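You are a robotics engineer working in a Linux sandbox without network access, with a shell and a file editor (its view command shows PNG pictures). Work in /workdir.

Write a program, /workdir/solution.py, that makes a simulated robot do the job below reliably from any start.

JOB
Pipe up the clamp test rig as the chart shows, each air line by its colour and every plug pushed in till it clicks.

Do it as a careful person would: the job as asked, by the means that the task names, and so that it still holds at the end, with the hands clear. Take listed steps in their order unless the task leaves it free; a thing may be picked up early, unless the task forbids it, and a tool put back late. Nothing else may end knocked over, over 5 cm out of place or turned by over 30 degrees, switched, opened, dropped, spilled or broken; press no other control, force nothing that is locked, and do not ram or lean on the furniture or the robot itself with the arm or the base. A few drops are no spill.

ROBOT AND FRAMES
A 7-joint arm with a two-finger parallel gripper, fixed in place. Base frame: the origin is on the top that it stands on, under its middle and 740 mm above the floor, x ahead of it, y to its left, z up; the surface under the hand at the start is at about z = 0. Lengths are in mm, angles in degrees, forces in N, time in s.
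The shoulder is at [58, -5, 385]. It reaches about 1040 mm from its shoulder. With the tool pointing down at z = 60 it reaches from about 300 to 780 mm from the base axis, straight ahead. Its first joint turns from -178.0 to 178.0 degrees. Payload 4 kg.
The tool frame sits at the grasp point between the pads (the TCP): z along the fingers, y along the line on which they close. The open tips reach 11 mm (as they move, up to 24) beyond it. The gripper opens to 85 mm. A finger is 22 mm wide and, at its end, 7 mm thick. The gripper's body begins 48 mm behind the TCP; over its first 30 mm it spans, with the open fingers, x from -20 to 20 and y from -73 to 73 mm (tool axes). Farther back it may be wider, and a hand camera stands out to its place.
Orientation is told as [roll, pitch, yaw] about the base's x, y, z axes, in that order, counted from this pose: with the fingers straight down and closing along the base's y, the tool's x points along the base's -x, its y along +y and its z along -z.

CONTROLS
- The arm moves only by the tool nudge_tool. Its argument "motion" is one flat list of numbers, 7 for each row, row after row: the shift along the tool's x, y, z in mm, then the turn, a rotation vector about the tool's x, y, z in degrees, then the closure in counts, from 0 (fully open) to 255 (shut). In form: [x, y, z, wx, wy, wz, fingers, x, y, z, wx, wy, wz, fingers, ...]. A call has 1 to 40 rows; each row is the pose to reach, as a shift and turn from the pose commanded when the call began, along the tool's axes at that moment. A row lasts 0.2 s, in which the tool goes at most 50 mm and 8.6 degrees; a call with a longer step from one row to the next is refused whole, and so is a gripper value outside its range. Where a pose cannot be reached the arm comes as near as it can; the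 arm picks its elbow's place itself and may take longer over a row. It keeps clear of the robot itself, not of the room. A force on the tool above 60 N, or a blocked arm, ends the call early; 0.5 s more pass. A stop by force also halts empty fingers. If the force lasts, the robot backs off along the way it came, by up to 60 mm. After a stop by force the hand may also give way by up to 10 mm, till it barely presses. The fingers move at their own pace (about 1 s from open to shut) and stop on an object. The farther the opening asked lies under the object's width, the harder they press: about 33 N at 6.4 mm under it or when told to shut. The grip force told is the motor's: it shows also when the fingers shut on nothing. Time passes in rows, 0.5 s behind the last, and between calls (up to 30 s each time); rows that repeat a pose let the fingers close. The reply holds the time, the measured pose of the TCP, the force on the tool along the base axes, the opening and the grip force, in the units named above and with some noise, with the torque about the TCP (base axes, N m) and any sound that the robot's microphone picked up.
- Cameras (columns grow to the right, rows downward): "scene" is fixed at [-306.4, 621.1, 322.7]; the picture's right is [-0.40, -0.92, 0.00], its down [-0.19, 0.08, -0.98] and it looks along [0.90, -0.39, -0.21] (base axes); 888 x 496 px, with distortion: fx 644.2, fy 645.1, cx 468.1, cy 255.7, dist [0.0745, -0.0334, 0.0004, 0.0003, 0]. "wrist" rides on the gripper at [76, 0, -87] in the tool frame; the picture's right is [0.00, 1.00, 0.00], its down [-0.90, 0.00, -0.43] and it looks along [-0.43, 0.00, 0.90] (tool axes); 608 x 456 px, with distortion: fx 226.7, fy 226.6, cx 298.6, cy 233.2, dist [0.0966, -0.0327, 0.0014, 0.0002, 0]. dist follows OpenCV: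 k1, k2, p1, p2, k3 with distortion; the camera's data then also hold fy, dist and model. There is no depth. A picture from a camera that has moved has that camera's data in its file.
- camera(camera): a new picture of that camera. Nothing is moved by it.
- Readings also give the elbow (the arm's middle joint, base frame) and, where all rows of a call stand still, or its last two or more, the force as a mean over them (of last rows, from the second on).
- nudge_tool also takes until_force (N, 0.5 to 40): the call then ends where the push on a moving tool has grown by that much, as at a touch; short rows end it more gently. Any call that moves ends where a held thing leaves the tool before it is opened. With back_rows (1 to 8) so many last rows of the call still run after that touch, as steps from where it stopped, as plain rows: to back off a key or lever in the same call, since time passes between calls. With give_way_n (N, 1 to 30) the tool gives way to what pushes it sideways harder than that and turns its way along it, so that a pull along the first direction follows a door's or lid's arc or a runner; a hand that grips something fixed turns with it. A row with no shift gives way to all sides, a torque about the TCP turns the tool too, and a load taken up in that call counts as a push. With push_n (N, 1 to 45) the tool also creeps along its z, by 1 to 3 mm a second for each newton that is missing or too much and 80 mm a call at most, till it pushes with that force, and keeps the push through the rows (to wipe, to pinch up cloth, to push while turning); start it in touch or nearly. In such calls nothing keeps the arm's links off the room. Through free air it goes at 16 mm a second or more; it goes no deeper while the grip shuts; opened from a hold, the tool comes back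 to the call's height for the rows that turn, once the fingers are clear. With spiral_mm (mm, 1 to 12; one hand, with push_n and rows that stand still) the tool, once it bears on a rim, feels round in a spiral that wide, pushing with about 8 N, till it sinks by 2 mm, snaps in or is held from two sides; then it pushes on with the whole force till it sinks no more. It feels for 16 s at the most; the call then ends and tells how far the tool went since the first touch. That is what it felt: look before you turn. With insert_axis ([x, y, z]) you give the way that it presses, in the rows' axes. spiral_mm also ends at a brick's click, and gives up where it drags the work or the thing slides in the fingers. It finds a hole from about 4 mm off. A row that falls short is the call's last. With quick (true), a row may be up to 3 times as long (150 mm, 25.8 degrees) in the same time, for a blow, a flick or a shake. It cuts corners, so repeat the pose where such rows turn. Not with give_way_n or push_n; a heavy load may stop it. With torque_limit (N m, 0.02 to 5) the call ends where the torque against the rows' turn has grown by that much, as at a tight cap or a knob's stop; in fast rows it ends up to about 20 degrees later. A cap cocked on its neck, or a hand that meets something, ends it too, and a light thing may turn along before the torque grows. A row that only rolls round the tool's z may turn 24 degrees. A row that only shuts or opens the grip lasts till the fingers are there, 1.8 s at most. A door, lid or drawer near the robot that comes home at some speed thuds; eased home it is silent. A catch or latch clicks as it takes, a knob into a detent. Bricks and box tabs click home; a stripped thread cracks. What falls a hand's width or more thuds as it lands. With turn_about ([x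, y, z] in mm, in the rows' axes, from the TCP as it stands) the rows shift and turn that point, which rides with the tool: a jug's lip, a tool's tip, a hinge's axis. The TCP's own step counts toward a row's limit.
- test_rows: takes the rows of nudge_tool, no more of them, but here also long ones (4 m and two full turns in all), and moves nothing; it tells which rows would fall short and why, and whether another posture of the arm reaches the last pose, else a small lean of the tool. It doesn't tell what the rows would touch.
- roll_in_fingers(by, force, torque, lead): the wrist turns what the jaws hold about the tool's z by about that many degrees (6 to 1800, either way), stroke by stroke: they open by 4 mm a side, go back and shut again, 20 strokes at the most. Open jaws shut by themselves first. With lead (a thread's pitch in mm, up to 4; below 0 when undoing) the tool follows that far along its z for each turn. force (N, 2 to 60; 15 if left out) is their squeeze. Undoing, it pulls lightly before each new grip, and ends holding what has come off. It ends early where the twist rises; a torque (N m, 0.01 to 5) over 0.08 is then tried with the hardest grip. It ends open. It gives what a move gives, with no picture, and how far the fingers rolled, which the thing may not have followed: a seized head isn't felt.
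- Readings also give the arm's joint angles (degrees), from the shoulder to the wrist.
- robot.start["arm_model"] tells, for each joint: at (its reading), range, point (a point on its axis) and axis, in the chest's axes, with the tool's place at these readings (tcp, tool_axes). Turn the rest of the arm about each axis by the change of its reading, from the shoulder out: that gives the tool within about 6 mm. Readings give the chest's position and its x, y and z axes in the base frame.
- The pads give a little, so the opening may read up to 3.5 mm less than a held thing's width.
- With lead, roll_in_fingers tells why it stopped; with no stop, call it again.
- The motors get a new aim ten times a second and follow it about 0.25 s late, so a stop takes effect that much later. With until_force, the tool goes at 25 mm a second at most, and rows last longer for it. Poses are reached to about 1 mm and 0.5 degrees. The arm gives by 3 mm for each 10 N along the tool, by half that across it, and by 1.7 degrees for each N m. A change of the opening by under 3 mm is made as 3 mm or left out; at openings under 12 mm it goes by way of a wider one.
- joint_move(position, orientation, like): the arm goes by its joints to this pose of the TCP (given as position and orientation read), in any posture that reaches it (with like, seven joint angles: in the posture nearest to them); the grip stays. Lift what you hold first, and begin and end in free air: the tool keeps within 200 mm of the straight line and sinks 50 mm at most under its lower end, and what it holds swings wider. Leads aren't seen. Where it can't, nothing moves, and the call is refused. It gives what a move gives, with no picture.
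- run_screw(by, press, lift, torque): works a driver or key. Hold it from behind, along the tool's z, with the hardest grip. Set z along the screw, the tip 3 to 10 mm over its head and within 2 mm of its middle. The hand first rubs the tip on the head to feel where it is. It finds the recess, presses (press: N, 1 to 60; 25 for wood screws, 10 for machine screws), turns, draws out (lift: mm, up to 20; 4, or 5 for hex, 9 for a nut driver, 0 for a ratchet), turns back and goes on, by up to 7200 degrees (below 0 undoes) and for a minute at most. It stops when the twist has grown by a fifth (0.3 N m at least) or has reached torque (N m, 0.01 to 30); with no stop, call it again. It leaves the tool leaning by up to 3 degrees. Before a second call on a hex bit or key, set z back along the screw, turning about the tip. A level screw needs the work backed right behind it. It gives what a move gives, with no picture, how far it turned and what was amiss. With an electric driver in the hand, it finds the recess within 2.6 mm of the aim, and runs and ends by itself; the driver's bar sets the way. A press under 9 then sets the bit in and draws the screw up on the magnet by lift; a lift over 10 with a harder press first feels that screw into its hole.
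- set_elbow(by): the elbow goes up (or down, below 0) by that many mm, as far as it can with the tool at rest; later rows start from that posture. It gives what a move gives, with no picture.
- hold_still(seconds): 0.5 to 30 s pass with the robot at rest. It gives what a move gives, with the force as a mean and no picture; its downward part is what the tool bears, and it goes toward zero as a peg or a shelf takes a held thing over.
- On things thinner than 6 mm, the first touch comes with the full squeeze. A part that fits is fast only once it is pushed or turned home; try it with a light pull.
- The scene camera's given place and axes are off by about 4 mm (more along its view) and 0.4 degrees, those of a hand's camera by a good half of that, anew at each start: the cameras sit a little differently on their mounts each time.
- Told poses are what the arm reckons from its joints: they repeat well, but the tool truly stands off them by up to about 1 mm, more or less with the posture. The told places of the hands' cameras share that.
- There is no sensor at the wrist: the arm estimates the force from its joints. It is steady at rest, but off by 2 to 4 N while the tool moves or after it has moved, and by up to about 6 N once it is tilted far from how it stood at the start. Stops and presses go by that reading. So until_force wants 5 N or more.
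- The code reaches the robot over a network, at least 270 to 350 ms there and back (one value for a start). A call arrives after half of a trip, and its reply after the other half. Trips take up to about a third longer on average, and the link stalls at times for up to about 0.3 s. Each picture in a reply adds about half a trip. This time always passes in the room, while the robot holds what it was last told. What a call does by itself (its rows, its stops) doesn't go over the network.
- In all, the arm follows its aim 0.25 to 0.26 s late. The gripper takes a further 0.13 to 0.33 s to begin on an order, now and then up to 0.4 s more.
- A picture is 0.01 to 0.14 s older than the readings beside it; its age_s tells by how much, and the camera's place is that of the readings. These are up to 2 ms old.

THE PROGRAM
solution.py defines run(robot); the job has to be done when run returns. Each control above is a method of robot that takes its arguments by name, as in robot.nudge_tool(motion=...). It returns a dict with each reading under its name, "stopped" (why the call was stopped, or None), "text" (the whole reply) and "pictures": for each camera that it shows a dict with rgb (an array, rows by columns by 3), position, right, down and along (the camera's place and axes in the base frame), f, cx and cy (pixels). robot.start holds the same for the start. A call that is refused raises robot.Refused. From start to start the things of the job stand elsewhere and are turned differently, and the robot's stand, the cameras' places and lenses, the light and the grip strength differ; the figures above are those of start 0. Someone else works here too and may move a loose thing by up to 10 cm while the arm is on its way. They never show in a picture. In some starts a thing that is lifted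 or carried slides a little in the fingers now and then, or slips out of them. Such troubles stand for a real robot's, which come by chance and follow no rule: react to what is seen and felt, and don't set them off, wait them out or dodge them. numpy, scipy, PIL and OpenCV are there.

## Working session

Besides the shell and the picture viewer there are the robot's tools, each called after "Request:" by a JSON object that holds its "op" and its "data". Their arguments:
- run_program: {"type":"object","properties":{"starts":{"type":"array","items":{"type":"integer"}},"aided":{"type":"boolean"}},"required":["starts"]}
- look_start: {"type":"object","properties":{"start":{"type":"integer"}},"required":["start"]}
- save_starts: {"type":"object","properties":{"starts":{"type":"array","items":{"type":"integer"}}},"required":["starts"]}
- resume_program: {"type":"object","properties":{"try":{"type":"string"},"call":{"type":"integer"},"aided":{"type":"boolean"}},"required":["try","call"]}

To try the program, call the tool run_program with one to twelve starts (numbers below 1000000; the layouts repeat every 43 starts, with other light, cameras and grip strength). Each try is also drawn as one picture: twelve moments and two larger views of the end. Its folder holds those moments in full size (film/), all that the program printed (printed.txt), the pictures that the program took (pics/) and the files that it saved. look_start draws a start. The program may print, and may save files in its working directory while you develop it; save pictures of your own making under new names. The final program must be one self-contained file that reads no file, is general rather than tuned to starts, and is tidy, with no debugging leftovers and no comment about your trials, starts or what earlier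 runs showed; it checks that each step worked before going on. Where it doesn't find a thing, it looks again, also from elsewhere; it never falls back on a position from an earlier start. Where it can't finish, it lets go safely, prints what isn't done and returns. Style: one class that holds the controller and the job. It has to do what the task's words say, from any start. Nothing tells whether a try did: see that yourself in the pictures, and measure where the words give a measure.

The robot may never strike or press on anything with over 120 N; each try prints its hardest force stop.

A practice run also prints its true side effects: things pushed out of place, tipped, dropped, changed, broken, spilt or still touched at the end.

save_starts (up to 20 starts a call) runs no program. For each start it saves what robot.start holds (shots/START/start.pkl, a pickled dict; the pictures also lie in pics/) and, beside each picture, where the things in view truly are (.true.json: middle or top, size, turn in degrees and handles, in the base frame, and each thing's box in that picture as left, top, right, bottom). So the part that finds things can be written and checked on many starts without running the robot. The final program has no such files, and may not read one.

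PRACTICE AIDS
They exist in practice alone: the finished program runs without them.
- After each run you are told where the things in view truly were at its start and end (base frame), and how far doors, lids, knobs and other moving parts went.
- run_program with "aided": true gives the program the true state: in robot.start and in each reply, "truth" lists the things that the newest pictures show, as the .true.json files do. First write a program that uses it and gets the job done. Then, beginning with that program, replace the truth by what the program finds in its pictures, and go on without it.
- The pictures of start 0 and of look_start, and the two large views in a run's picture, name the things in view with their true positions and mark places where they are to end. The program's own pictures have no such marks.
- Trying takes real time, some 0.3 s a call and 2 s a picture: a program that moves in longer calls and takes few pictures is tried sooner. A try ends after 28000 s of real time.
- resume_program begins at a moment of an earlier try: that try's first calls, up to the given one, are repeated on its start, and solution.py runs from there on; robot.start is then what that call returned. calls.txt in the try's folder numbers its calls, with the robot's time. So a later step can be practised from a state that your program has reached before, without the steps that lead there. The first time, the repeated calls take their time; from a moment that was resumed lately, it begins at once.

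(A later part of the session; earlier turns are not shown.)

Request:
{"op": "run_program", "data": {"starts": [42,1019,1027,1030,1020,1021,1022,1023,1024,1025,1026,1028], "aided": false}}

```text
start 42: the program ran to its end; ended at 610 s after 342 calls; force stops 0; side effects: none; picture: runs/034_start42/film.png
truly, at the start (base frame, mm): blue air line middle [611.0, 242.0, 4.0]; blue air plug middle [798.0, 250.0, 8.0], turned -87.0 degrees; blue air plug middle [425.0, 233.0, 8.0], turned -87.0 degrees; red air line middle [404.0, 341.0, 4.0]; red air plug middle [585.0, 388.0, 8.0], turned -72.0 degrees; red air plug middle [220.0, 310.0, 8.0], turned -84.0 degrees; yellow air line middle [514.0, 302.0, 4.0]; yellow air plug middle [715.0, 314.0, 8.0], turned -87.0 degrees; yellow air plug middle [312.0, 288.0, 8.0], turned -86.0 degrees; piping chart middle [355.0, -44.0, 133.0], turned 171.0 degrees
truly, at the end (base frame, mm): blue air line middle [552.0, 306.0, 42.0]; blue air plug middle [635.0, 210.0, 45.0], turned 0.0 degrees; blue air plug middle [485.0, 210.0, 45.0], turned 117.0 degrees; red air line middle [385.0, 307.0, 35.0]; red air plug middle [440.0, 210.0, 45.0], turned 180.0 degrees; red air plug middle [318.0, 210.0, 45.0], turned -1.0 degrees; yellow air line middle [315.0, 311.0, 32.0]; yellow air plug middle [395.0, 210.0, 45.0], turned -179.0 degrees; yellow air plug middle [222.0, 210.0, 45.0], turned -2.0 degrees; piping chart middle [355.0, -44.0, 133.0], turned 171.0 degrees
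Trying again: the fingers did not close on the line.
Trying again: stopped in row 4: the held thing left the tool; the commanded pose is now the measured one.
All six plugs have clicked in.

start 1019: the program ran to its end; ended at 401 s after 218 calls; force stops 0; side effects: none; picture: runs/034_start1019/film.png
truly, at the start (base frame, mm): blue air line middle [596.0, -243.0, 4.0]; blue air plug middle [738.0, -365.0, 8.0], turned -131.0 degrees; blue air plug middle [455.0, -121.0, 8.0], turned -132.0 degrees; red air line middle [495.0, -71.0, 4.0]; red air plug middle [660.0, -159.0, 8.0], turned -118.0 degrees; red air plug middle [330.0, 17.0, 8.0], turned -119.0 degrees; yellow air line middle [540.0, -174.0, 10.0]; yellow air plug middle [644.0, -347.0, 8.0], turned 30.0 degrees; yellow air plug middle [413.0, -18.0, 8.0], turned -136.0 degrees; piping chart middle [264.0, -357.0, 133.0], turned 136.0 degrees
truly, at the end (base frame, mm): blue air line middle [617.0, -184.0, 36.0]; blue air plug middle [598.0, -300.0, 45.0], turned 134.0 degrees; blue air plug middle [492.0, -194.0, 45.0], turned -47.0 degrees; red air line middle [490.0, -56.0, 33.0]; red air plug middle [460.0, -163.0, 45.0], turned 135.0 degrees; red air plug middle [374.0, -76.0, 45.0], turned -45.0 degrees; yellow air line middle [436.0, 3.0, 36.0]; yellow air plug middle [428.0, -131.0, 45.0], turned -45.0 degrees; yellow air plug middle [306.0, -8.0, 45.0], turned -48.0 degrees; piping chart middle [264.0, -357.0, 133.0], turned 136.0 degrees
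Trying again: the yellow line does not lie as it seemed.
All six plugs have clicked in.

start 1027: the program ran to its end; ended at 582 s after 328 calls; force stops 0; side effects: none; picture: runs/034_start1027/film.png
truly, at the start (base frame, mm): blue air line middle [468.0, 363.0, 4.0]; blue air plug middle [655.0, 362.0, 8.0], turned -90.0 degrees; blue air plug middle [281.0, 362.0, 8.0], turned -90.0 degrees; red air line middle [350.0, 337.0, 4.0]; red air plug middle [536.0, 346.0, 8.0], turned -87.0 degrees; red air plug middle [163.0, 329.0, 8.0], turned -87.0 degrees; yellow air line middle [594.0, 460.0, 4.0]; yellow air plug middle [794.0, 429.0, 8.0], turned -99.0 degrees; yellow air plug middle [394.0, 492.0, 8.0], turned -99.0 degrees
truly, at the end (base frame, mm): blue air line middle [566.0, 406.0, 36.0]; blue air plug middle [635.0, 310.0, 45.0], turned 180.0 degrees; blue air plug middle [485.0, 310.0, 45.0], turned -1.0 degrees; red air line middle [382.0, 407.0, 36.0]; red air plug middle [440.0, 310.0, 45.0], turned 1.0 degrees; red air plug middle [318.0, 310.0, 45.0], turned 0.0 degrees; yellow air line middle [314.0, 411.0, 35.0]; yellow air plug middle [395.0, 310.0, 45.0], turned 179.0 degrees; yellow air plug middle [222.0, 310.0, 45.0], turned -2.0 degrees; piping chart middle [534.0, 67.0, 133.0], turned -174.0 degrees
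Trying again: the fingers did not close on the line.
Trying again: the fingers did not close on the line.
All six plugs have clicked in.

start 1030: the program ran to its end; ended at 488 s after 284 calls; force stops 0; side effects: none; picture: runs/034_start1030/film.png
truly, at the start (base frame, mm): blue air line middle [536.0, 292.0, 4.0]; blue air plug middle [723.0, 289.0, 8.0], turned -91.0 degrees; blue air plug middle [349.0, 295.0, 8.0], turned -91.0 degrees; red air line middle [268.0, 233.0, 4.0]; red air plug middle [455.0, 230.0, 8.0], turned -91.0 degrees; red air plug middle [81.0, 235.0, 8.0], turned -91.0 degrees; yellow air line middle [421.0, 351.0, 4.0]; yellow air plug middle [621.0, 328.0, 8.0], turned -97.0 degrees; yellow air plug middle [220.0, 374.0, 8.0], turned -97.0 degrees; piping chart middle [430.0, -106.0, 133.0], turned 174.0 degrees
truly, at the end (base frame, mm): blue air line middle [566.0, 306.0, 36.0]; blue air plug middle [635.0, 210.0, 45.0], turned 180.0 degrees; blue air plug middle [485.0, 210.0, 45.0], turned -2.0 degrees; red air line middle [382.0, 307.0, 36.0]; red air plug middle [440.0, 210.0, 45.0], turned 0.0 degrees; red air plug middle [318.0, 210.0, 45.0], turned 0.0 degrees; yellow air line middle [314.0, 311.0, 35.0]; yellow air plug middle [395.0, 210.0, 45.0], turned 179.0 degrees; yellow air plug middle [222.0, 210.0, 45.0], turned -2.0 degrees
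Trying again: there is no way to take hold of the red line.
Trying again: there is no way to take hold of the red line.
Trying again: the fingers did not close on the line.
All six plugs have clicked in.

start 1020: the program ran to its end; ended at 479 s after 257 calls; force stops 0; side effects: none; picture: runs/034_start1020/film.png
truly, at the start (base frame, mm): blue air line middle [497.0, -105.0, 4.0]; blue air plug middle [621.0, -246.0, 8.0], turned -139.0 degrees; blue air plug middle [368.0, 30.0, 8.0], turned -134.0 degrees; red air line middle [419.0, 18.0, 4.0]; red air plug middle [563.0, -101.0, 8.0], turned -129.0 degrees; red air plug middle [274.0, 137.0, 8.0], turned -129.0 degrees; yellow air line middle [562.0, -56.0, 4.0]; yellow air plug middle [701.0, -201.0, 8.0], turned -136.0 degrees; yellow air plug middle [422.0, 90.0, 8.0], turned -136.0 degrees; piping chart middle [259.0, -376.0, 133.0], turned 147.0 degrees
truly, at the end (base frame, mm): blue air line middle [546.0, -114.0, 33.0]; blue air plug middle [527.0, -229.0, 45.0], turned 136.0 degrees; blue air plug middle [421.0, -123.0, 45.0], turned -43.0 degrees; red air line middle [418.0, 15.0, 29.0]; red air plug middle [389.0, -92.0, 45.0], turned 137.0 degrees; red air plug middle [303.0, -5.0, 45.0], turned -43.0 degrees; yellow air line middle [372.0, 68.0, 30.0]; yellow air plug middle [357.0, -60.0, 45.0], turned 137.0 degrees; yellow air plug middle [235.0, 63.0, 44.0], turned -44.0 degrees
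All six plugs have clicked in.

start 1021: the program ran to its end; ended at 440 s after 238 calls; force stops 0; side effects: none; picture: runs/034_start1021/film.png
truly, at the start (base frame, mm): blue air line middle [544.0, -207.0, 4.0]; blue air plug middle [667.0, -348.0, 8.0], turned -139.0 degrees; blue air plug middle [423.0, -64.0, 8.0], turned -139.0 degrees; red air line middle [499.0, -137.0, 6.0]; red air plug middle [598.0, -296.0, 8.0], turned -151.0 degrees; red air plug middle [406.0, 25.0, 8.0], turned -150.0 degrees; yellow air line middle [544.0, -19.0, 4.0]; yellow air plug middle [654.0, -189.0, 8.0], turned -147.0 degrees; yellow air plug middle [435.0, 151.0, 8.0], turned -147.0 degrees
truly, at the end (base frame, mm): blue air line middle [617.0, -184.0, 35.0]; blue air plug middle [598.0, -300.0, 45.0], turned 135.0 degrees; blue air plug middle [491.0, -194.0, 45.0], turned -46.0 degrees; red air line middle [490.0, -56.0, 30.0]; red air plug middle [460.0, -163.0, 45.0], turned 136.0 degrees; red air plug middle [374.0, -76.0, 45.0], turned -42.0 degrees; yellow air line middle [443.0, -3.0, 32.0]; yellow air plug middle [428.0, -131.0, 45.0], turned 137.0 degrees; yellow air plug middle [306.0, -8.0, 45.0], turned -44.0 degrees
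All six plugs have clicked in.

start 1022: the program ran to its end; ended at 501 s after 286 calls; force stops 0; side effects: none; picture: runs/034_start1022/film.png
truly, at the start (base frame, mm): blue air line middle [441.0, 259.0, 5.0]; blue air plug middle [625.0, 287.0, 8.0], turned -75.0 degrees; blue air plug middle [257.0, 269.0, 9.0], turned -104.0 degrees; red air line middle [262.0, 245.0, 5.0]; red air plug middle [446.0, 229.0, 9.0], turned -108.0 degrees; red air plug middle [76.0, 231.0, 8.0], turned -82.0 degrees; yellow air line middle [514.0, 364.0, 4.0]; yellow air plug middle [716.0, 356.0, 8.0], turned -92.0 degrees; yellow air plug middle [312.0, 373.0, 8.0], turned -92.0 degrees
truly, at the end (base frame, mm): blue air line middle [566.0, 306.0, 36.0]; blue air plug middle [635.0, 210.0, 45.0], turned 180.0 degrees; blue air plug middle [485.0, 210.0, 45.0], turned -1.0 degrees; red air line middle [375.0, 307.0, 37.0]; red air plug middle [440.0, 210.0, 45.0], turned 0.0 degrees; red air plug middle [318.0, 210.0, 45.0], turned 1.0 degrees; yellow air line middle [315.0, 311.0, 35.0]; yellow air plug middle [395.0, 210.0, 45.0], turned -178.0 degrees; yellow air plug middle [222.0, 210.0, 45.0], turned -2.0 degrees
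All six plugs have clicked in.

start 1023: the program ran to its end; ended at 556 s after 305 calls; force stops 0; side effects: none; picture: runs/034_start1023/film.png
truly, at the start (base frame, mm): blue air line middle [571.0, 253.0, 4.0]; blue air plug middle [757.0, 270.0, 8.0], turned -85.0 degrees; blue air plug middle [385.0, 236.0, 8.0], turned -85.0 degrees; red air line middle [359.0, 319.0, 4.0]; red air plug middle [542.0, 355.0, 8.0], turned -79.0 degrees; red air plug middle [176.0, 282.0, 8.0], turned -79.0 degrees; yellow air line middle [465.0, 400.0, 4.0]; yellow air plug middle [667.0, 388.0, 8.0], turned -93.0 degrees; yellow air plug middle [263.0, 412.0, 8.0], turned -93.0 degrees
truly, at the end (base frame, mm): blue air line middle [553.0, 305.0, 40.0]; blue air plug middle [635.0, 210.0, 45.0], turned 1.0 degrees; blue air plug middle [485.0, 210.0, 45.0], turned 167.0 degrees; red air line middle [385.0, 307.0, 33.0]; red air plug middle [440.0, 210.0, 45.0], turned -180.0 degrees; red air plug middle [318.0, 210.0, 45.0], turned -1.0 degrees; yellow air line middle [314.0, 312.0, 36.0]; yellow air plug middle [395.0, 210.0, 45.0], turned -180.0 degrees; yellow air plug middle [222.0, 210.0, 45.0], turned -72.0 degrees; piping chart middle [380.0, -79.0, 133.0], turned -171.0 degrees
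Trying again: the fingers did not close on the line.
Trying again: the fingers did not close on the line.
Trying again: the fingers did not close on the line.
All six plugs have clicked in.

start 1024: the program ran to its end; ended at 440 s after 250 calls; force stops 0; side effects: none; picture: runs/034_start1024/film.png
truly, at the start (base frame, mm): blue air line middle [429.0, 262.0, 4.0]; blue air plug middle [616.0, 266.0, 8.0], turned -89.0 degrees; blue air plug middle [242.0, 258.0, 8.0], turned -89.0 degrees; red air line middle [361.0, 283.0, 6.0]; red air plug middle [544.0, 244.0, 8.0], turned -108.0 degrees; red air plug middle [178.0, 322.0, 8.0], turned -102.0 degrees; yellow air line middle [420.0, 392.0, 4.0]; yellow air plug middle [621.0, 414.0, 8.0], turned -84.0 degrees; yellow air plug middle [219.0, 370.0, 8.0], turned -84.0 degrees
truly, at the end (base frame, mm): blue air line middle [566.0, 306.0, 36.0]; blue air plug middle [635.0, 210.0, 45.0], turned 180.0 degrees; blue air plug middle [485.0, 210.0, 45.0], turned -1.0 degrees; red air line middle [385.0, 307.0, 32.0]; red air plug middle [440.0, 210.0, 45.0], turned -180.0 degrees; red air plug middle [318.0, 210.0, 45.0], turned -1.0 degrees; yellow air line middle [315.0, 311.0, 35.0]; yellow air plug middle [395.0, 210.0, 45.0], turned 179.0 degrees; yellow air plug middle [222.0, 210.0, 45.0], turned 0.0 degrees
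All six plugs have clicked in.

start 1025: the program ran to its end; ended at 437 s after 230 calls; force stops 0; side effects: none; picture: runs/034_start1025/film.png
truly, at the start (base frame, mm): blue air line middle [570.0, -131.0, 4.0]; blue air plug middle [701.0, -265.0, 8.0], turned -136.0 degrees; blue air plug middle [439.0, 2.0, 8.0], turned -136.0 degrees; red air line middle [538.0, -19.0, 4.0]; red air plug middle [670.0, -152.0, 8.0], turned -135.0 degrees; red air plug middle [406.0, 113.0, 8.0], turned -135.0 degrees; yellow air line middle [583.0, 75.0, 4.0]; yellow air plug middle [718.0, -74.0, 8.0], turned -138.0 degrees; yellow air plug middle [447.0, 225.0, 8.0], turned -138.0 degrees
truly, at the end (base frame, mm): blue air line middle [652.0, -149.0, 36.0]; blue air plug middle [633.0, -265.0, 45.0], turned 135.0 degrees; blue air plug middle [527.0, -159.0, 45.0], turned -46.0 degrees; red air line middle [525.0, -21.0, 30.0]; red air plug middle [495.0, -127.0, 45.0], turned 136.0 degrees; red air plug middle [409.0, -41.0, 45.0], turned -46.0 degrees; yellow air line middle [477.0, 33.0, 33.0]; yellow air plug middle [463.0, -95.0, 45.0], turned 135.0 degrees; yellow air plug middle [341.0, 27.0, 45.0], turned -47.0 degrees; piping chart middle [321.0, -304.0, 133.0], turned 132.0 degrees
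All six plugs have clicked in.

start 1026: the program ran to its end; ended at 468 s after 244 calls; force stops 0; side effects: none; picture: runs/034_start1026/film.png
truly, at the start (base frame, mm): blue air line middle [651.0, -167.0, 6.0]; blue air plug middle [769.0, -313.0, 8.0], turned -138.0 degrees; blue air plug middle [552.0, -11.0, 8.0], turned -160.0 degrees; red air line middle [547.0, -61.0, 4.0]; red air plug middle [695.0, -175.0, 8.0], turned -129.0 degrees; red air plug middle [401.0, 55.0, 8.0], turned -130.0 degrees; yellow air line middle [635.0, -86.0, 4.0]; yellow air plug middle [765.0, -241.0, 8.0], turned -140.0 degrees; yellow air plug middle [507.0, 70.0, 8.0], turned -140.0 degrees; piping chart middle [288.0, -370.0, 133.0], turned 133.0 degrees
truly, at the end (base frame, mm): blue air line middle [652.0, -149.0, 35.0]; blue air plug middle [633.0, -265.0, 45.0], turned 135.0 degrees; blue air plug middle [527.0, -159.0, 45.0], turned -46.0 degrees; red air line middle [524.0, -19.0, 32.0]; red air plug middle [495.0, -127.0, 45.0], turned 135.0 degrees; red air plug middle [409.0, -41.0, 45.0], turned -45.0 degrees; yellow air line middle [478.0, 33.0, 35.0]; yellow air plug middle [463.0, -95.0, 45.0], turned 135.0 degrees; yellow air plug middle [341.0, 27.0, 45.0], turned -46.0 degrees
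All six plugs have clicked in.

start 1028: the program ran to its end; ended at 461 s after 243 calls; force stops 0; side effects: none; picture: runs/034_start1028/film.png
truly, at the start (base frame, mm): blue air line middle [610.0, -100.0, 4.0]; blue air plug middle [777.0, -185.0, 8.0], turned -118.0 degrees; blue air plug middle [444.0, -15.0, 8.0], turned -117.0 degrees; red air line middle [551.0, -12.0, 5.0]; red air plug middle [684.0, -143.0, 8.0], turned -142.0 degrees; red air plug middle [414.0, 115.0, 8.0], turned -133.0 degrees; yellow air line middle [496.0, 87.0, 4.0]; yellow air plug middle [637.0, -57.0, 8.0], turned -136.0 degrees; yellow air plug middle [355.0, 233.0, 8.0], turned -136.0 degrees
truly, at the end (base frame, mm): blue air line middle [617.0, -114.0, 34.0]; blue air plug middle [598.0, -229.0, 45.0], turned 135.0 degrees; blue air plug middle [492.0, -124.0, 45.0], turned -44.0 degrees; red air line middle [489.0, 16.0, 33.0]; red air plug middle [460.0, -92.0, 45.0], turned 135.0 degrees; red air plug middle [373.0, -5.0, 45.0], turned -46.0 degrees; yellow air line middle [442.0, 69.0, 35.0]; yellow air plug middle [428.0, -60.0, 45.0], turned 134.0 degrees; yellow air plug middle [306.0, 62.0, 45.0], turned -47.0 degrees; piping chart middle [310.0, -289.0, 133.0], turned 144.0 degrees
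All six plugs have clicked in.
```

View /workdir/runs/034_start42/film.png

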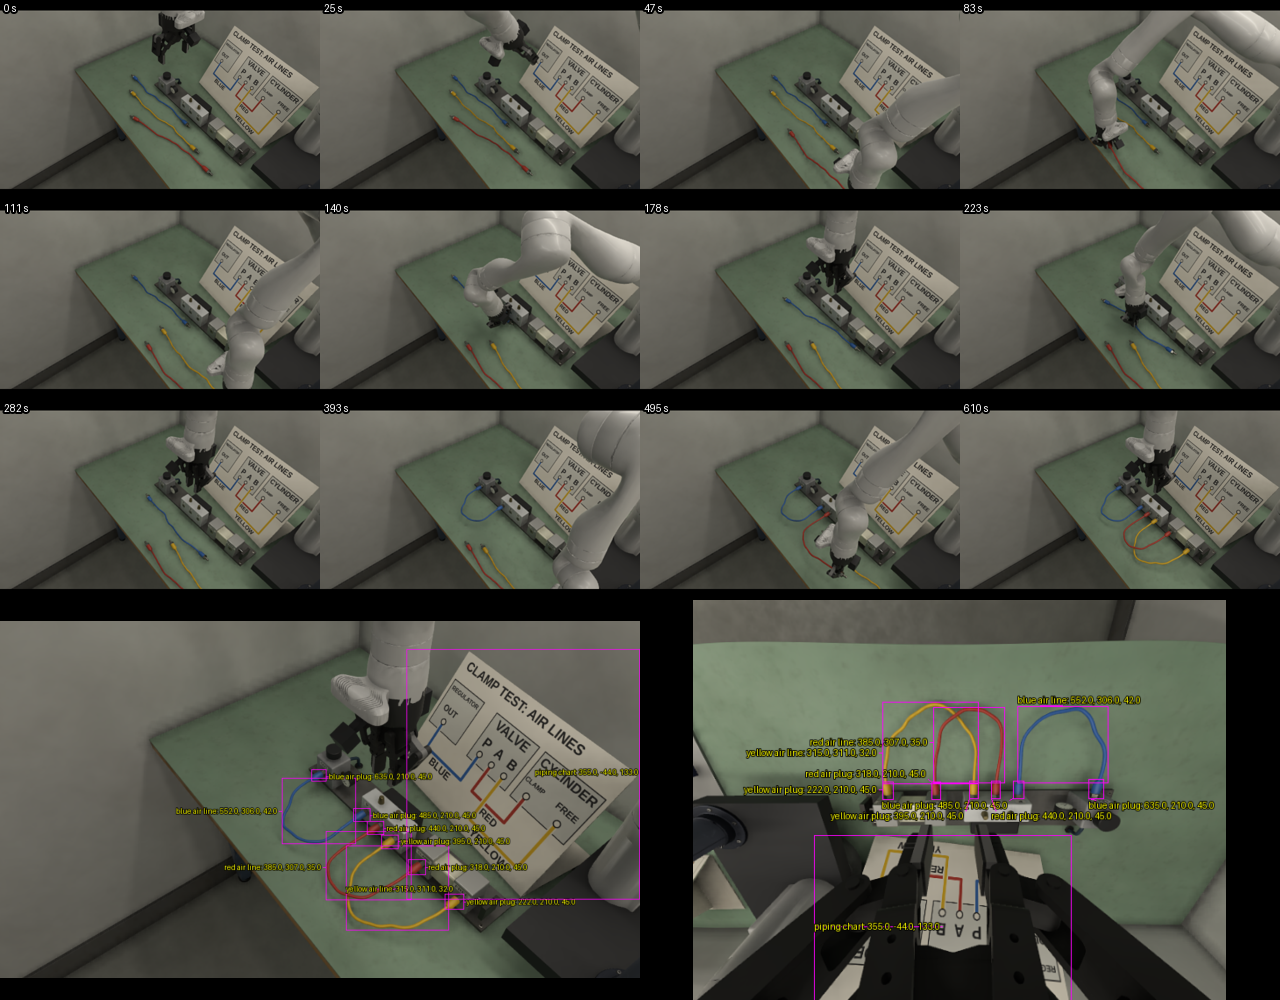

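View /workdir/runs/034_start1023/film.png

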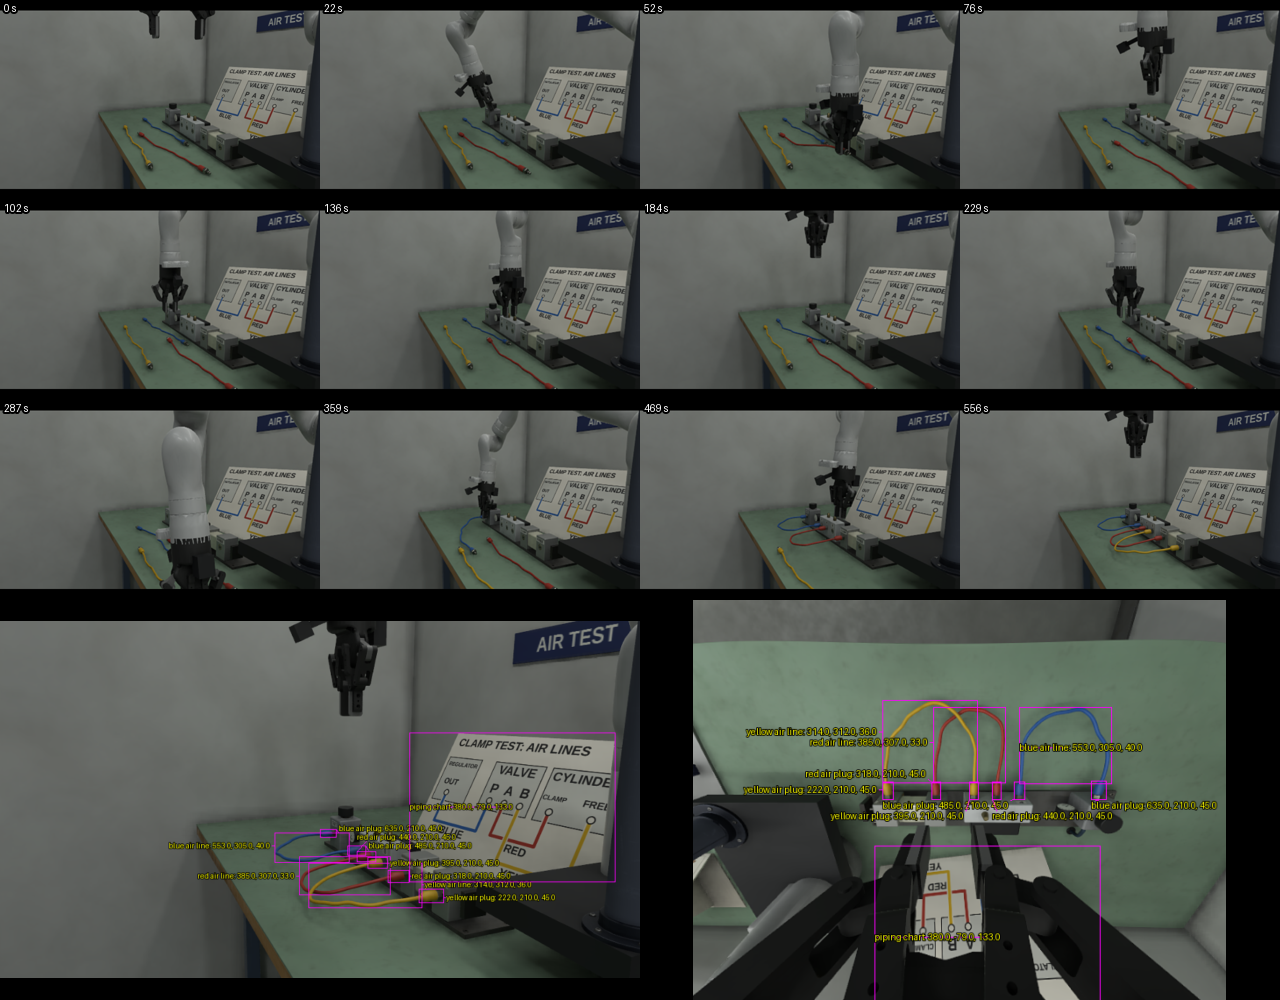

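```bash
cd /workdir && ls runs/034_start42 && head -c 1500 runs/034_start42/calls.txt && for d in runs/034_*; do echo $d $(grep -c -i 'snap' $d/calls.txt) $(grep -c -i 'thud' $d/calls.txt) $(grep -c -i 'blocked' $d/calls.txt); done
```

```text
calls.txt
film
film.png
pics
printed.txt
solution.py
1 5.9 s nudge_tool
2 7.5 s nudge_tool
3 7.8 s camera
4 10.3 s nudge_tool
5 10.6 s camera
6 14.0 s nudge_tool
7 14.3 s camera
8 16.7 s nudge_tool
9 17.0 s camera
10 19.2 s nudge_tool
11 19.5 s camera
12 22.1 s nudge_tool
13 22.4 s camera
14 24.6 s nudge_tool
15 24.9 s camera
16 26.4 s nudge_tool
17 26.7 s camera
18 29.4 s nudge_tool
19 29.7 s camera
20 34.3 s nudge_tool
21 35.3 s nudge_tool
22 35.6 s camera
23 37.8 s nudge_tool
24 39.6 s nudge_tool
25 41.5 s nudge_tool
26 43.1 s nudge_tool
27 44.5 s nudge_tool
28 45.9 s nudge_tool
29 47.1 s set_elbow
30 48.5 s nudge_tool
31 50.2 s set_elbow
32 51.4 s nudge_tool
33 53.0 s nudge_tool
34 54.1 s nudge_tool
35 55.9 s nudge_tool
36 58.1 s nudge_tool
37 59.1 s nudge_tool
38 60.2 s set_elbow
39 61.6 s nudge_tool
40 63.0 s nudge_tool
41 64.5 s nudge_tool
42 67.3 s nudge_tool
43 67.6 s camera
44 72.6 s nudge_tool
45 72.9 s camera
46 75.0 s nudge_tool
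47 76.1 s nudge_tool
48 77.9 s nudge_tool
49 79.8 s nudge_tool
50 81.4 s nudge_tool
51 83.0 s nudge_tool
52 84.6 s nudge_tool
53 85.6 s nudge_tool
54 87.0 s nudge_tool
55 89.0 s nudge_tool
56 93.5 s nudge_tool
57 93.7 s camera
58 99.0 s nudge_tool
59 99.3 s camera
60 101.4 s nudge_tool
61 103.2 s nudge_tool
62 105.0 s nudge_tool
63 106.7 s nudge_tool
64 109.2 s nudge_tool
65 110.8 s nudge_tool
66 112.4 s nudge_tool
67 113.6 s nudge_tool
68 115.2 s nudge_tool
69 116.2 s nudge_tool
70 118.0 s nudge_tool
71 120.2 s nudge_tool
72 121.2 s nudge_tool
73 122.8 s nudge_tool
74 124.2 s nudge_tool
75runs/034_start1019 0 0 0
runs/034_start1020 0 0 0
runs/034_start1021 0 0 0
runs/034_start1022 0 0 0
runs/034_start1023 0 0 0
runs/034_start1024 0 0 0
runs/034_start1025 0 0 0
runs/034_start1026 0 0 0
runs/034_start1027 0 0 0
runs/034_start1028 0 0 0
runs/034_start1030 0 0 0
runs/034_start42 0 0 0
```

Request:
{"op": "run_program", "data": {"starts": [2064,2065,2066,2067,2068,2069,2070,2071,2072,2073,2074,2075], "aided": false}}

```text
start 2064: the program ran to its end; ended at 532 s after 306 calls; force stops 0; side effects: none; picture: runs/035_start2064/film.png
truly, at the start (base frame, mm): blue air line middle [608.0, 245.0, 4.0]; blue air plug middle [795.0, 253.0, 8.0], turned -88.0 degrees; blue air plug middle [421.0, 237.0, 8.0], turned -88.0 degrees; red air line middle [365.0, 306.0, 4.0]; red air plug middle [552.0, 308.0, 8.0], turned -90.0 degrees; red air plug middle [178.0, 305.0, 8.0], turned -90.0 degrees; yellow air line middle [546.0, 382.0, 4.0]; yellow air plug middle [748.0, 398.0, 8.0], turned -86.0 degrees; yellow air plug middle [345.0, 366.0, 8.0], turned -86.0 degrees; piping chart middle [454.0, -87.0, 133.0], turned 174.0 degrees
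truly, at the end (base frame, mm): blue air line middle [566.0, 306.0, 36.0]; blue air plug middle [635.0, 210.0, 45.0], turned 180.0 degrees; blue air plug middle [485.0, 210.0, 45.0], turned -1.0 degrees; red air line middle [386.0, 307.0, 33.0]; red air plug middle [440.0, 210.0, 45.0], turned 180.0 degrees; red air plug middle [318.0, 210.0, 45.0], turned -9.0 degrees; yellow air line middle [312.0, 312.0, 38.0]; yellow air plug middle [395.0, 210.0, 45.0], turned -180.0 degrees; yellow air plug middle [222.0, 210.0, 45.0], turned -179.0 degrees
All six plugs have clicked in.

start 2065: the program ran to its end; ended at 387 s after 227 calls; force stops 0; side effects: none; picture: runs/035_start2065/film.png
truly, at the start (base frame, mm): blue air line middle [446.0, 293.0, 4.0]; blue air plug middle [631.0, 318.0, 8.0], turned -82.0 degrees; blue air plug middle [261.0, 267.0, 8.0], turned -82.0 degrees; red air line middle [344.0, 253.0, 4.0]; red air plug middle [531.0, 253.0, 8.0], turned -90.0 degrees; red air plug middle [157.0, 252.0, 8.0], turned -90.0 degrees; yellow air line middle [431.0, 395.0, 4.0]; yellow air plug middle [632.0, 410.0, 8.0], turned -86.0 degrees; yellow air plug middle [229.0, 380.0, 8.0], turned -86.0 degrees
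truly, at the end (base frame, mm): blue air line middle [566.0, 306.0, 35.0]; blue air plug middle [635.0, 210.0, 45.0], turned 180.0 degrees; blue air plug middle [485.0, 210.0, 45.0], turned -1.0 degrees; red air line middle [385.0, 307.0, 32.0]; red air plug middle [440.0, 210.0, 45.0], turned -180.0 degrees; red air plug middle [318.0, 210.0, 45.0], turned 0.0 degrees; yellow air line middle [315.0, 311.0, 34.0]; yellow air plug middle [395.0, 210.0, 45.0], turned -180.0 degrees; yellow air plug middle [222.0, 210.0, 45.0], turned 0.0 degrees
All six plugs have clicked in.

start 2066: the program ran to its end; ended at 389 s after 205 calls; force stops 0; side effects: none; picture: runs/035_start2066/film.png
truly, at the start (base frame, mm): blue air line middle [428.0, -18.0, 4.0]; blue air plug middle [307.0, -161.0, 8.0], turned 139.0 degrees; blue air plug middle [544.0, 129.0, 8.0], turned 144.0 degrees; red air line middle [583.0, 173.0, 4.0]; red air plug middle [485.0, 14.0, 8.0], turned 148.0 degrees; red air plug middle [680.0, 333.0, 8.0], turned 149.0 degrees; yellow air line middle [539.0, -38.0, 4.0]; yellow air plug middle [405.0, -190.0, 8.0], turned 138.0 degrees; yellow air plug middle [673.0, 113.0, 8.0], turned 138.0 degrees
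truly, at the end (base frame, mm): blue air line middle [380.0, -51.0, 33.0]; blue air plug middle [265.0, -32.0, 45.0], turned 48.0 degrees; blue air plug middle [371.0, 74.0, 45.0], turned -134.0 degrees; red air line middle [510.0, 75.0, 35.0]; red air plug middle [403.0, 106.0, 45.0], turned 43.0 degrees; red air plug middle [489.0, 192.0, 45.0], turned -136.0 degrees; yellow air line middle [563.0, 123.0, 31.0]; yellow air plug middle [435.0, 138.0, 45.0], turned 47.0 degrees; yellow air plug middle [557.0, 260.0, 45.0], turned -136.0 degrees
All six plugs have clicked in.

start 2067: the program ran to its end; ended at 503 s after 290 calls; force stops 0; side effects: none; picture: runs/035_start2067/film.png
truly, at the start (base frame, mm): blue air line middle [516.0, 288.0, 4.0]; blue air plug middle [699.0, 330.0, 8.0], turned -74.0 degrees; blue air plug middle [331.0, 258.0, 8.0], turned -81.0 degrees; red air line middle [319.0, 334.0, 7.0]; red air plug middle [502.0, 373.0, 8.0], turned -79.0 degrees; red air plug middle [134.0, 315.0, 8.0], turned -87.0 degrees; yellow air line middle [390.0, 358.0, 4.0]; yellow air plug middle [590.0, 380.0, 8.0], turned -73.0 degrees; yellow air plug middle [191.0, 381.0, 8.0], turned -100.0 degrees; piping chart middle [385.0, -66.0, 133.0], turned 164.0 degrees
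truly, at the end (base frame, mm): blue air line middle [566.0, 306.0, 36.0]; blue air plug middle [635.0, 210.0, 45.0], turned -179.0 degrees; blue air plug middle [485.0, 210.0, 45.0], turned -3.0 degrees; red air line middle [386.0, 308.0, 35.0]; red air plug middle [440.0, 210.0, 45.0], turned -179.0 degrees; red air plug middle [318.0, 210.0, 45.0], turned -153.0 degrees; yellow air line middle [315.0, 311.0, 32.0]; yellow air plug middle [395.0, 210.0, 45.0], turned 180.0 degrees; yellow air plug middle [222.0, 210.0, 45.0], turned -1.0 degrees; piping chart middle [385.0, -66.0, 133.0], turned 164.0 degrees
All six plugs have clicked in.

start 2068: the program ran to its end; ended at 439 s after 243 calls; force stops 0; side effects: none; picture: runs/035_start2068/film.png
truly, at the start (base frame, mm): blue air line middle [466.0, 36.0, 4.0]; blue air plug middle [344.0, -105.0, 8.0], turned 138.0 degrees; blue air plug middle [588.0, 179.0, 8.0], turned 139.0 degrees; red air line middle [523.0, 80.0, 6.0]; red air plug middle [380.0, -41.0, 8.0], turned 124.0 degrees; red air plug middle [664.0, 203.0, 8.0], turned 132.0 degrees; yellow air line middle [497.0, -50.0, 4.0]; yellow air plug middle [361.0, -199.0, 8.0], turned 138.0 degrees; yellow air plug middle [634.0, 99.0, 8.0], turned 138.0 degrees
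truly, at the end (base frame, mm): blue air line middle [380.0, -51.0, 33.0]; blue air plug middle [265.0, -32.0, 45.0], turned 49.0 degrees; blue air plug middle [371.0, 74.0, 45.0], turned -133.0 degrees; red air line middle [511.0, 76.0, 33.0]; red air plug middle [403.0, 106.0, 45.0], turned 47.0 degrees; red air plug middle [490.0, 192.0, 45.0], turned -133.0 degrees; yellow air line middle [562.0, 123.0, 30.0]; yellow air plug middle [435.0, 138.0, 45.0], turned 45.0 degrees; yellow air plug middle [557.0, 260.0, 45.0], turned -135.0 degrees
All six plugs have clicked in.

start 2069: the program ran to its end; ended at 469 s after 251 calls; force stops 0; side effects: none; picture: runs/035_start2069/film.png
truly, at the start (base frame, mm): blue air line middle [579.0, -253.0, 4.0]; blue air plug middle [672.0, -415.0, 8.0], turned -153.0 degrees; blue air plug middle [484.0, -93.0, 8.0], turned -150.0 degrees; red air line middle [483.0, 18.0, 4.0]; red air plug middle [584.0, -140.0, 8.0], turned -147.0 degrees; red air plug middle [382.0, 175.0, 8.0], turned -147.0 degrees; yellow air line middle [627.0, -100.0, 6.0]; yellow air plug middle [798.0, -207.0, 8.0], turned -124.0 degrees; yellow air plug middle [443.0, -17.0, 8.0], turned -112.0 degrees; piping chart middle [278.0, -316.0, 133.0], turned 129.0 degrees
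truly, at the end (base frame, mm): blue air line middle [617.0, -185.0, 33.0]; blue air plug middle [598.0, -300.0, 45.0], turned 135.0 degrees; blue air plug middle [492.0, -194.0, 45.0], turned -44.0 degrees; red air line middle [490.0, -56.0, 30.0]; red air plug middle [460.0, -162.0, 45.0], turned 136.0 degrees; red air plug middle [374.0, -76.0, 45.0], turned -45.0 degrees; yellow air line middle [443.0, -3.0, 32.0]; yellow air plug middle [428.0, -131.0, 45.0], turned 136.0 degrees; yellow air plug middle [306.0, -8.0, 44.0], turned -43.0 degrees; piping chart middle [278.0, -316.0, 133.0], turned 129.0 degrees
All six plugs have clicked in.

start 2070: the program ran to its end; ended at 487 s after 268 calls; force stops 0; side effects: none; picture: runs/035_start2070/film.png
truly, at the start (base frame, mm): blue air line middle [521.0, -99.0, 4.0]; blue air plug middle [673.0, -208.0, 8.0], turned -126.0 degrees; blue air plug middle [369.0, 10.0, 8.0], turned -126.0 degrees; red air line middle [405.0, 29.0, 4.0]; red air plug middle [562.0, -72.0, 8.0], turned -123.0 degrees; red air plug middle [248.0, 130.0, 8.0], turned -123.0 degrees; yellow air line middle [647.0, -99.0, 4.0]; yellow air plug middle [790.0, -241.0, 8.0], turned -135.0 degrees; yellow air plug middle [503.0, 43.0, 8.0], turned -135.0 degrees; piping chart middle [269.0, -409.0, 133.0], turned 131.0 degrees
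truly, at the end (base frame, mm): blue air line middle [616.0, -184.0, 35.0]; blue air plug middle [598.0, -300.0, 45.0], turned 135.0 degrees; blue air plug middle [491.0, -194.0, 45.0], turned -45.0 degrees; red air line middle [489.0, -55.0, 32.0]; red air plug middle [460.0, -162.0, 45.0], turned 136.0 degrees; red air plug middle [373.0, -76.0, 45.0], turned -45.0 degrees; yellow air line middle [441.0, 1.0, 35.0]; yellow air plug middle [428.0, -130.0, 45.0], turned 136.0 degrees; yellow air plug middle [306.0, -8.0, 45.0], turned 132.0 degrees
Trying again: stopped in row 4: the held thing left the tool; the commanded pose is now the measured one.
Trying again: stopped in row 4: the held thing left the tool; the commanded pose is now the measured one.
All six plugs have clicked in.

start 2071: the program ran to its end; ended at 541 s after 295 calls; force stops 0; side effects: none; picture: runs/035_start2071/film.png
truly, at the start (base frame, mm): blue air line middle [491.0, -130.0, 4.0]; blue air plug middle [631.0, -254.0, 8.0], turned -132.0 degrees; blue air plug middle [351.0, -6.0, 8.0], turned -132.0 degrees; red air line middle [425.0, -24.0, 4.0]; red air plug middle [576.0, -134.0, 8.0], turned -128.0 degrees; red air plug middle [273.0, 86.0, 8.0], turned -126.0 degrees; yellow air line middle [581.0, -173.0, 5.0]; yellow air plug middle [709.0, -330.0, 8.0], turned -140.0 degrees; yellow air plug middle [464.0, -9.0, 8.0], turned -155.0 degrees; piping chart middle [284.0, -356.0, 133.0], turned 148.0 degrees
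truly, at the end (base frame, mm): blue air line middle [582.0, -150.0, 33.0]; blue air plug middle [562.0, -265.0, 45.0], turned 135.0 degrees; blue air plug middle [456.0, -159.0, 45.0], turned -44.0 degrees; red air line middle [454.0, -20.0, 31.0]; red air plug middle [425.0, -127.0, 45.0], turned 136.0 degrees; red air plug middle [338.0, -41.0, 45.0], turned -45.0 degrees; yellow air line middle [407.0, 33.0, 33.0]; yellow air plug middle [393.0, -95.0, 45.0], turned 135.0 degrees; yellow air plug middle [270.0, 27.0, 45.0], turned -44.0 degrees; piping chart middle [284.0, -356.0, 133.0], turned 148.0 degrees
All six plugs have clicked in.

start 2072: the program ran to its end; ended at 385 s after 207 calls; force stops 0; side effects: none; picture: runs/035_start2072/film.png
truly, at the start (base frame, mm): blue air line middle [593.0, -223.0, 4.0]; blue air plug middle [733.0, -347.0, 8.0], turned -132.0 degrees; blue air plug middle [454.0, -99.0, 8.0], turned -133.0 degrees; red air line middle [462.0, -90.0, 5.0]; red air plug middle [576.0, -237.0, 8.0], turned -151.0 degrees; red air plug middle [341.0, 53.0, 8.0], turned -139.0 degrees; yellow air line middle [628.0, -187.0, 4.0]; yellow air plug middle [776.0, -324.0, 8.0], turned -133.0 degrees; yellow air plug middle [480.0, -49.0, 8.0], turned -133.0 degrees
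truly, at the end (base frame, mm): blue air line middle [609.0, -176.0, 41.0]; blue air plug middle [598.0, -300.0, 45.0], turned 136.0 degrees; blue air plug middle [491.0, -194.0, 45.0], turned 135.0 degrees; red air line middle [489.0, -55.0, 32.0]; red air plug middle [460.0, -162.0, 45.0], turned 135.0 degrees; red air plug middle [373.0, -76.0, 45.0], turned -44.0 degrees; yellow air line middle [442.0, -2.0, 34.0]; yellow air plug middle [428.0, -131.0, 45.0], turned 136.0 degrees; yellow air plug middle [305.0, -8.0, 45.0], turned -46.0 degrees; piping chart middle [298.0, -375.0, 133.0], turned 125.0 degrees
All six plugs have clicked in.

start 2073: the program ran to its end; ended at 556 s after 310 calls; force stops 0; side effects: none; picture: runs/035_start2073/film.png
truly, at the start (base frame, mm): blue air line middle [559.0, 382.0, 4.0]; blue air plug middle [746.0, 391.0, 8.0], turned -87.0 degrees; blue air plug middle [372.0, 373.0, 8.0], turned -88.0 degrees; red air line middle [362.0, 407.0, 6.0]; red air plug middle [539.0, 347.0, 8.0], turned -116.0 degrees; red air plug middle [186.0, 468.0, 8.0], turned -110.0 degrees; yellow air line middle [560.0, 493.0, 4.0]; yellow air plug middle [761.0, 474.0, 8.0], turned -96.0 degrees; yellow air plug middle [359.0, 513.0, 8.0], turned -96.0 degrees; piping chart middle [562.0, 41.0, 133.0], turned -159.0 degrees
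truly, at the end (base frame, mm): blue air line middle [566.0, 406.0, 35.0]; blue air plug middle [635.0, 310.0, 45.0], turned -179.0 degrees; blue air plug middle [485.0, 310.0, 45.0], turned -2.0 degrees; red air line middle [385.0, 407.0, 33.0]; red air plug middle [440.0, 310.0, 45.0], turned -180.0 degrees; red air plug middle [318.0, 310.0, 45.0], turned 0.0 degrees; yellow air line middle [315.0, 411.0, 35.0]; yellow air plug middle [395.0, 310.0, 45.0], turned 179.0 degrees; yellow air plug middle [222.0, 310.0, 45.0], turned -2.0 degrees
Trying again: stopped in row 4: the held thing left the tool; the commanded pose is now the measured one.
All six plugs have clicked in.

start 2074: the program ran to its end; ended at 555 s after 296 calls; force stops 0; side effects: none; picture: runs/035_start2074/film.png
truly, at the start (base frame, mm): blue air line middle [496.0, -122.0, 4.0]; blue air plug middle [645.0, -233.0, 8.0], turned -131.0 degrees; blue air plug middle [337.0, -24.0, 8.0], turned -120.0 degrees; red air line middle [457.0, -24.0, 4.0]; red air plug middle [594.0, -152.0, 8.0], turned -133.0 degrees; red air plug middle [317.0, 100.0, 8.0], turned -131.0 degrees; yellow air line middle [566.0, -43.0, 4.0]; yellow air plug middle [714.0, -180.0, 8.0], turned -133.0 degrees; yellow air plug middle [419.0, 95.0, 8.0], turned -133.0 degrees
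truly, at the end (base frame, mm): blue air line middle [571.0, -139.0, 42.0]; blue air plug middle [562.0, -265.0, 45.0], turned -43.0 degrees; blue air plug middle [456.0, -159.0, 45.0], turned 132.0 degrees; red air line middle [455.0, -21.0, 33.0]; red air plug middle [424.0, -127.0, 45.0], turned 135.0 degrees; red air plug middle [338.0, -41.0, 45.0], turned -45.0 degrees; yellow air line middle [400.0, 39.0, 36.0]; yellow air plug middle [393.0, -95.0, 45.0], turned -45.0 degrees; yellow air plug middle [270.0, 27.0, 45.0], turned -50.0 degrees; piping chart middle [318.0, -353.0, 133.0], turned 141.0 degrees
Trying again: the fingers did not close on the line.
All six plugs have clicked in.

start 2075: the program ran to its end; ended at 488 s after 288 calls; force stops 0; side effects: none; picture: runs/035_start2075/film.png
truly, at the start (base frame, mm): blue air line middle [532.0, 236.0, 4.0]; blue air plug middle [719.0, 239.0, 8.0], turned -90.0 degrees; blue air plug middle [346.0, 238.0, 8.0], turned -94.0 degrees; red air line middle [285.0, 276.0, 4.0]; red air plug middle [471.0, 262.0, 8.0], turned -91.0 degrees; red air plug middle [100.0, 303.0, 8.0], turned -100.0 degrees; yellow air line middle [495.0, 374.0, 4.0]; yellow air plug middle [695.0, 398.0, 8.0], turned -83.0 degrees; yellow air plug middle [294.0, 350.0, 8.0], turned -83.0 degrees; piping chart middle [510.0, -44.0, 133.0], turned -176.0 degrees
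truly, at the end (base frame, mm): blue air line middle [566.0, 306.0, 35.0]; blue air plug middle [635.0, 210.0, 45.0], turned 180.0 degrees; blue air plug middle [485.0, 210.0, 45.0], turned -1.0 degrees; red air line middle [385.0, 307.0, 32.0]; red air plug middle [440.0, 210.0, 45.0], turned -180.0 degrees; red air plug middle [318.0, 210.0, 45.0], turned 0.0 degrees; yellow air line middle [315.0, 311.0, 34.0]; yellow air plug middle [395.0, 210.0, 45.0], turned -179.0 degrees; yellow air plug middle [222.0, 210.0, 45.0], turned 0.0 degrees; piping chart middle [510.0, -44.0, 133.0], turned -176.0 degrees
All six plugs have clicked in.
```

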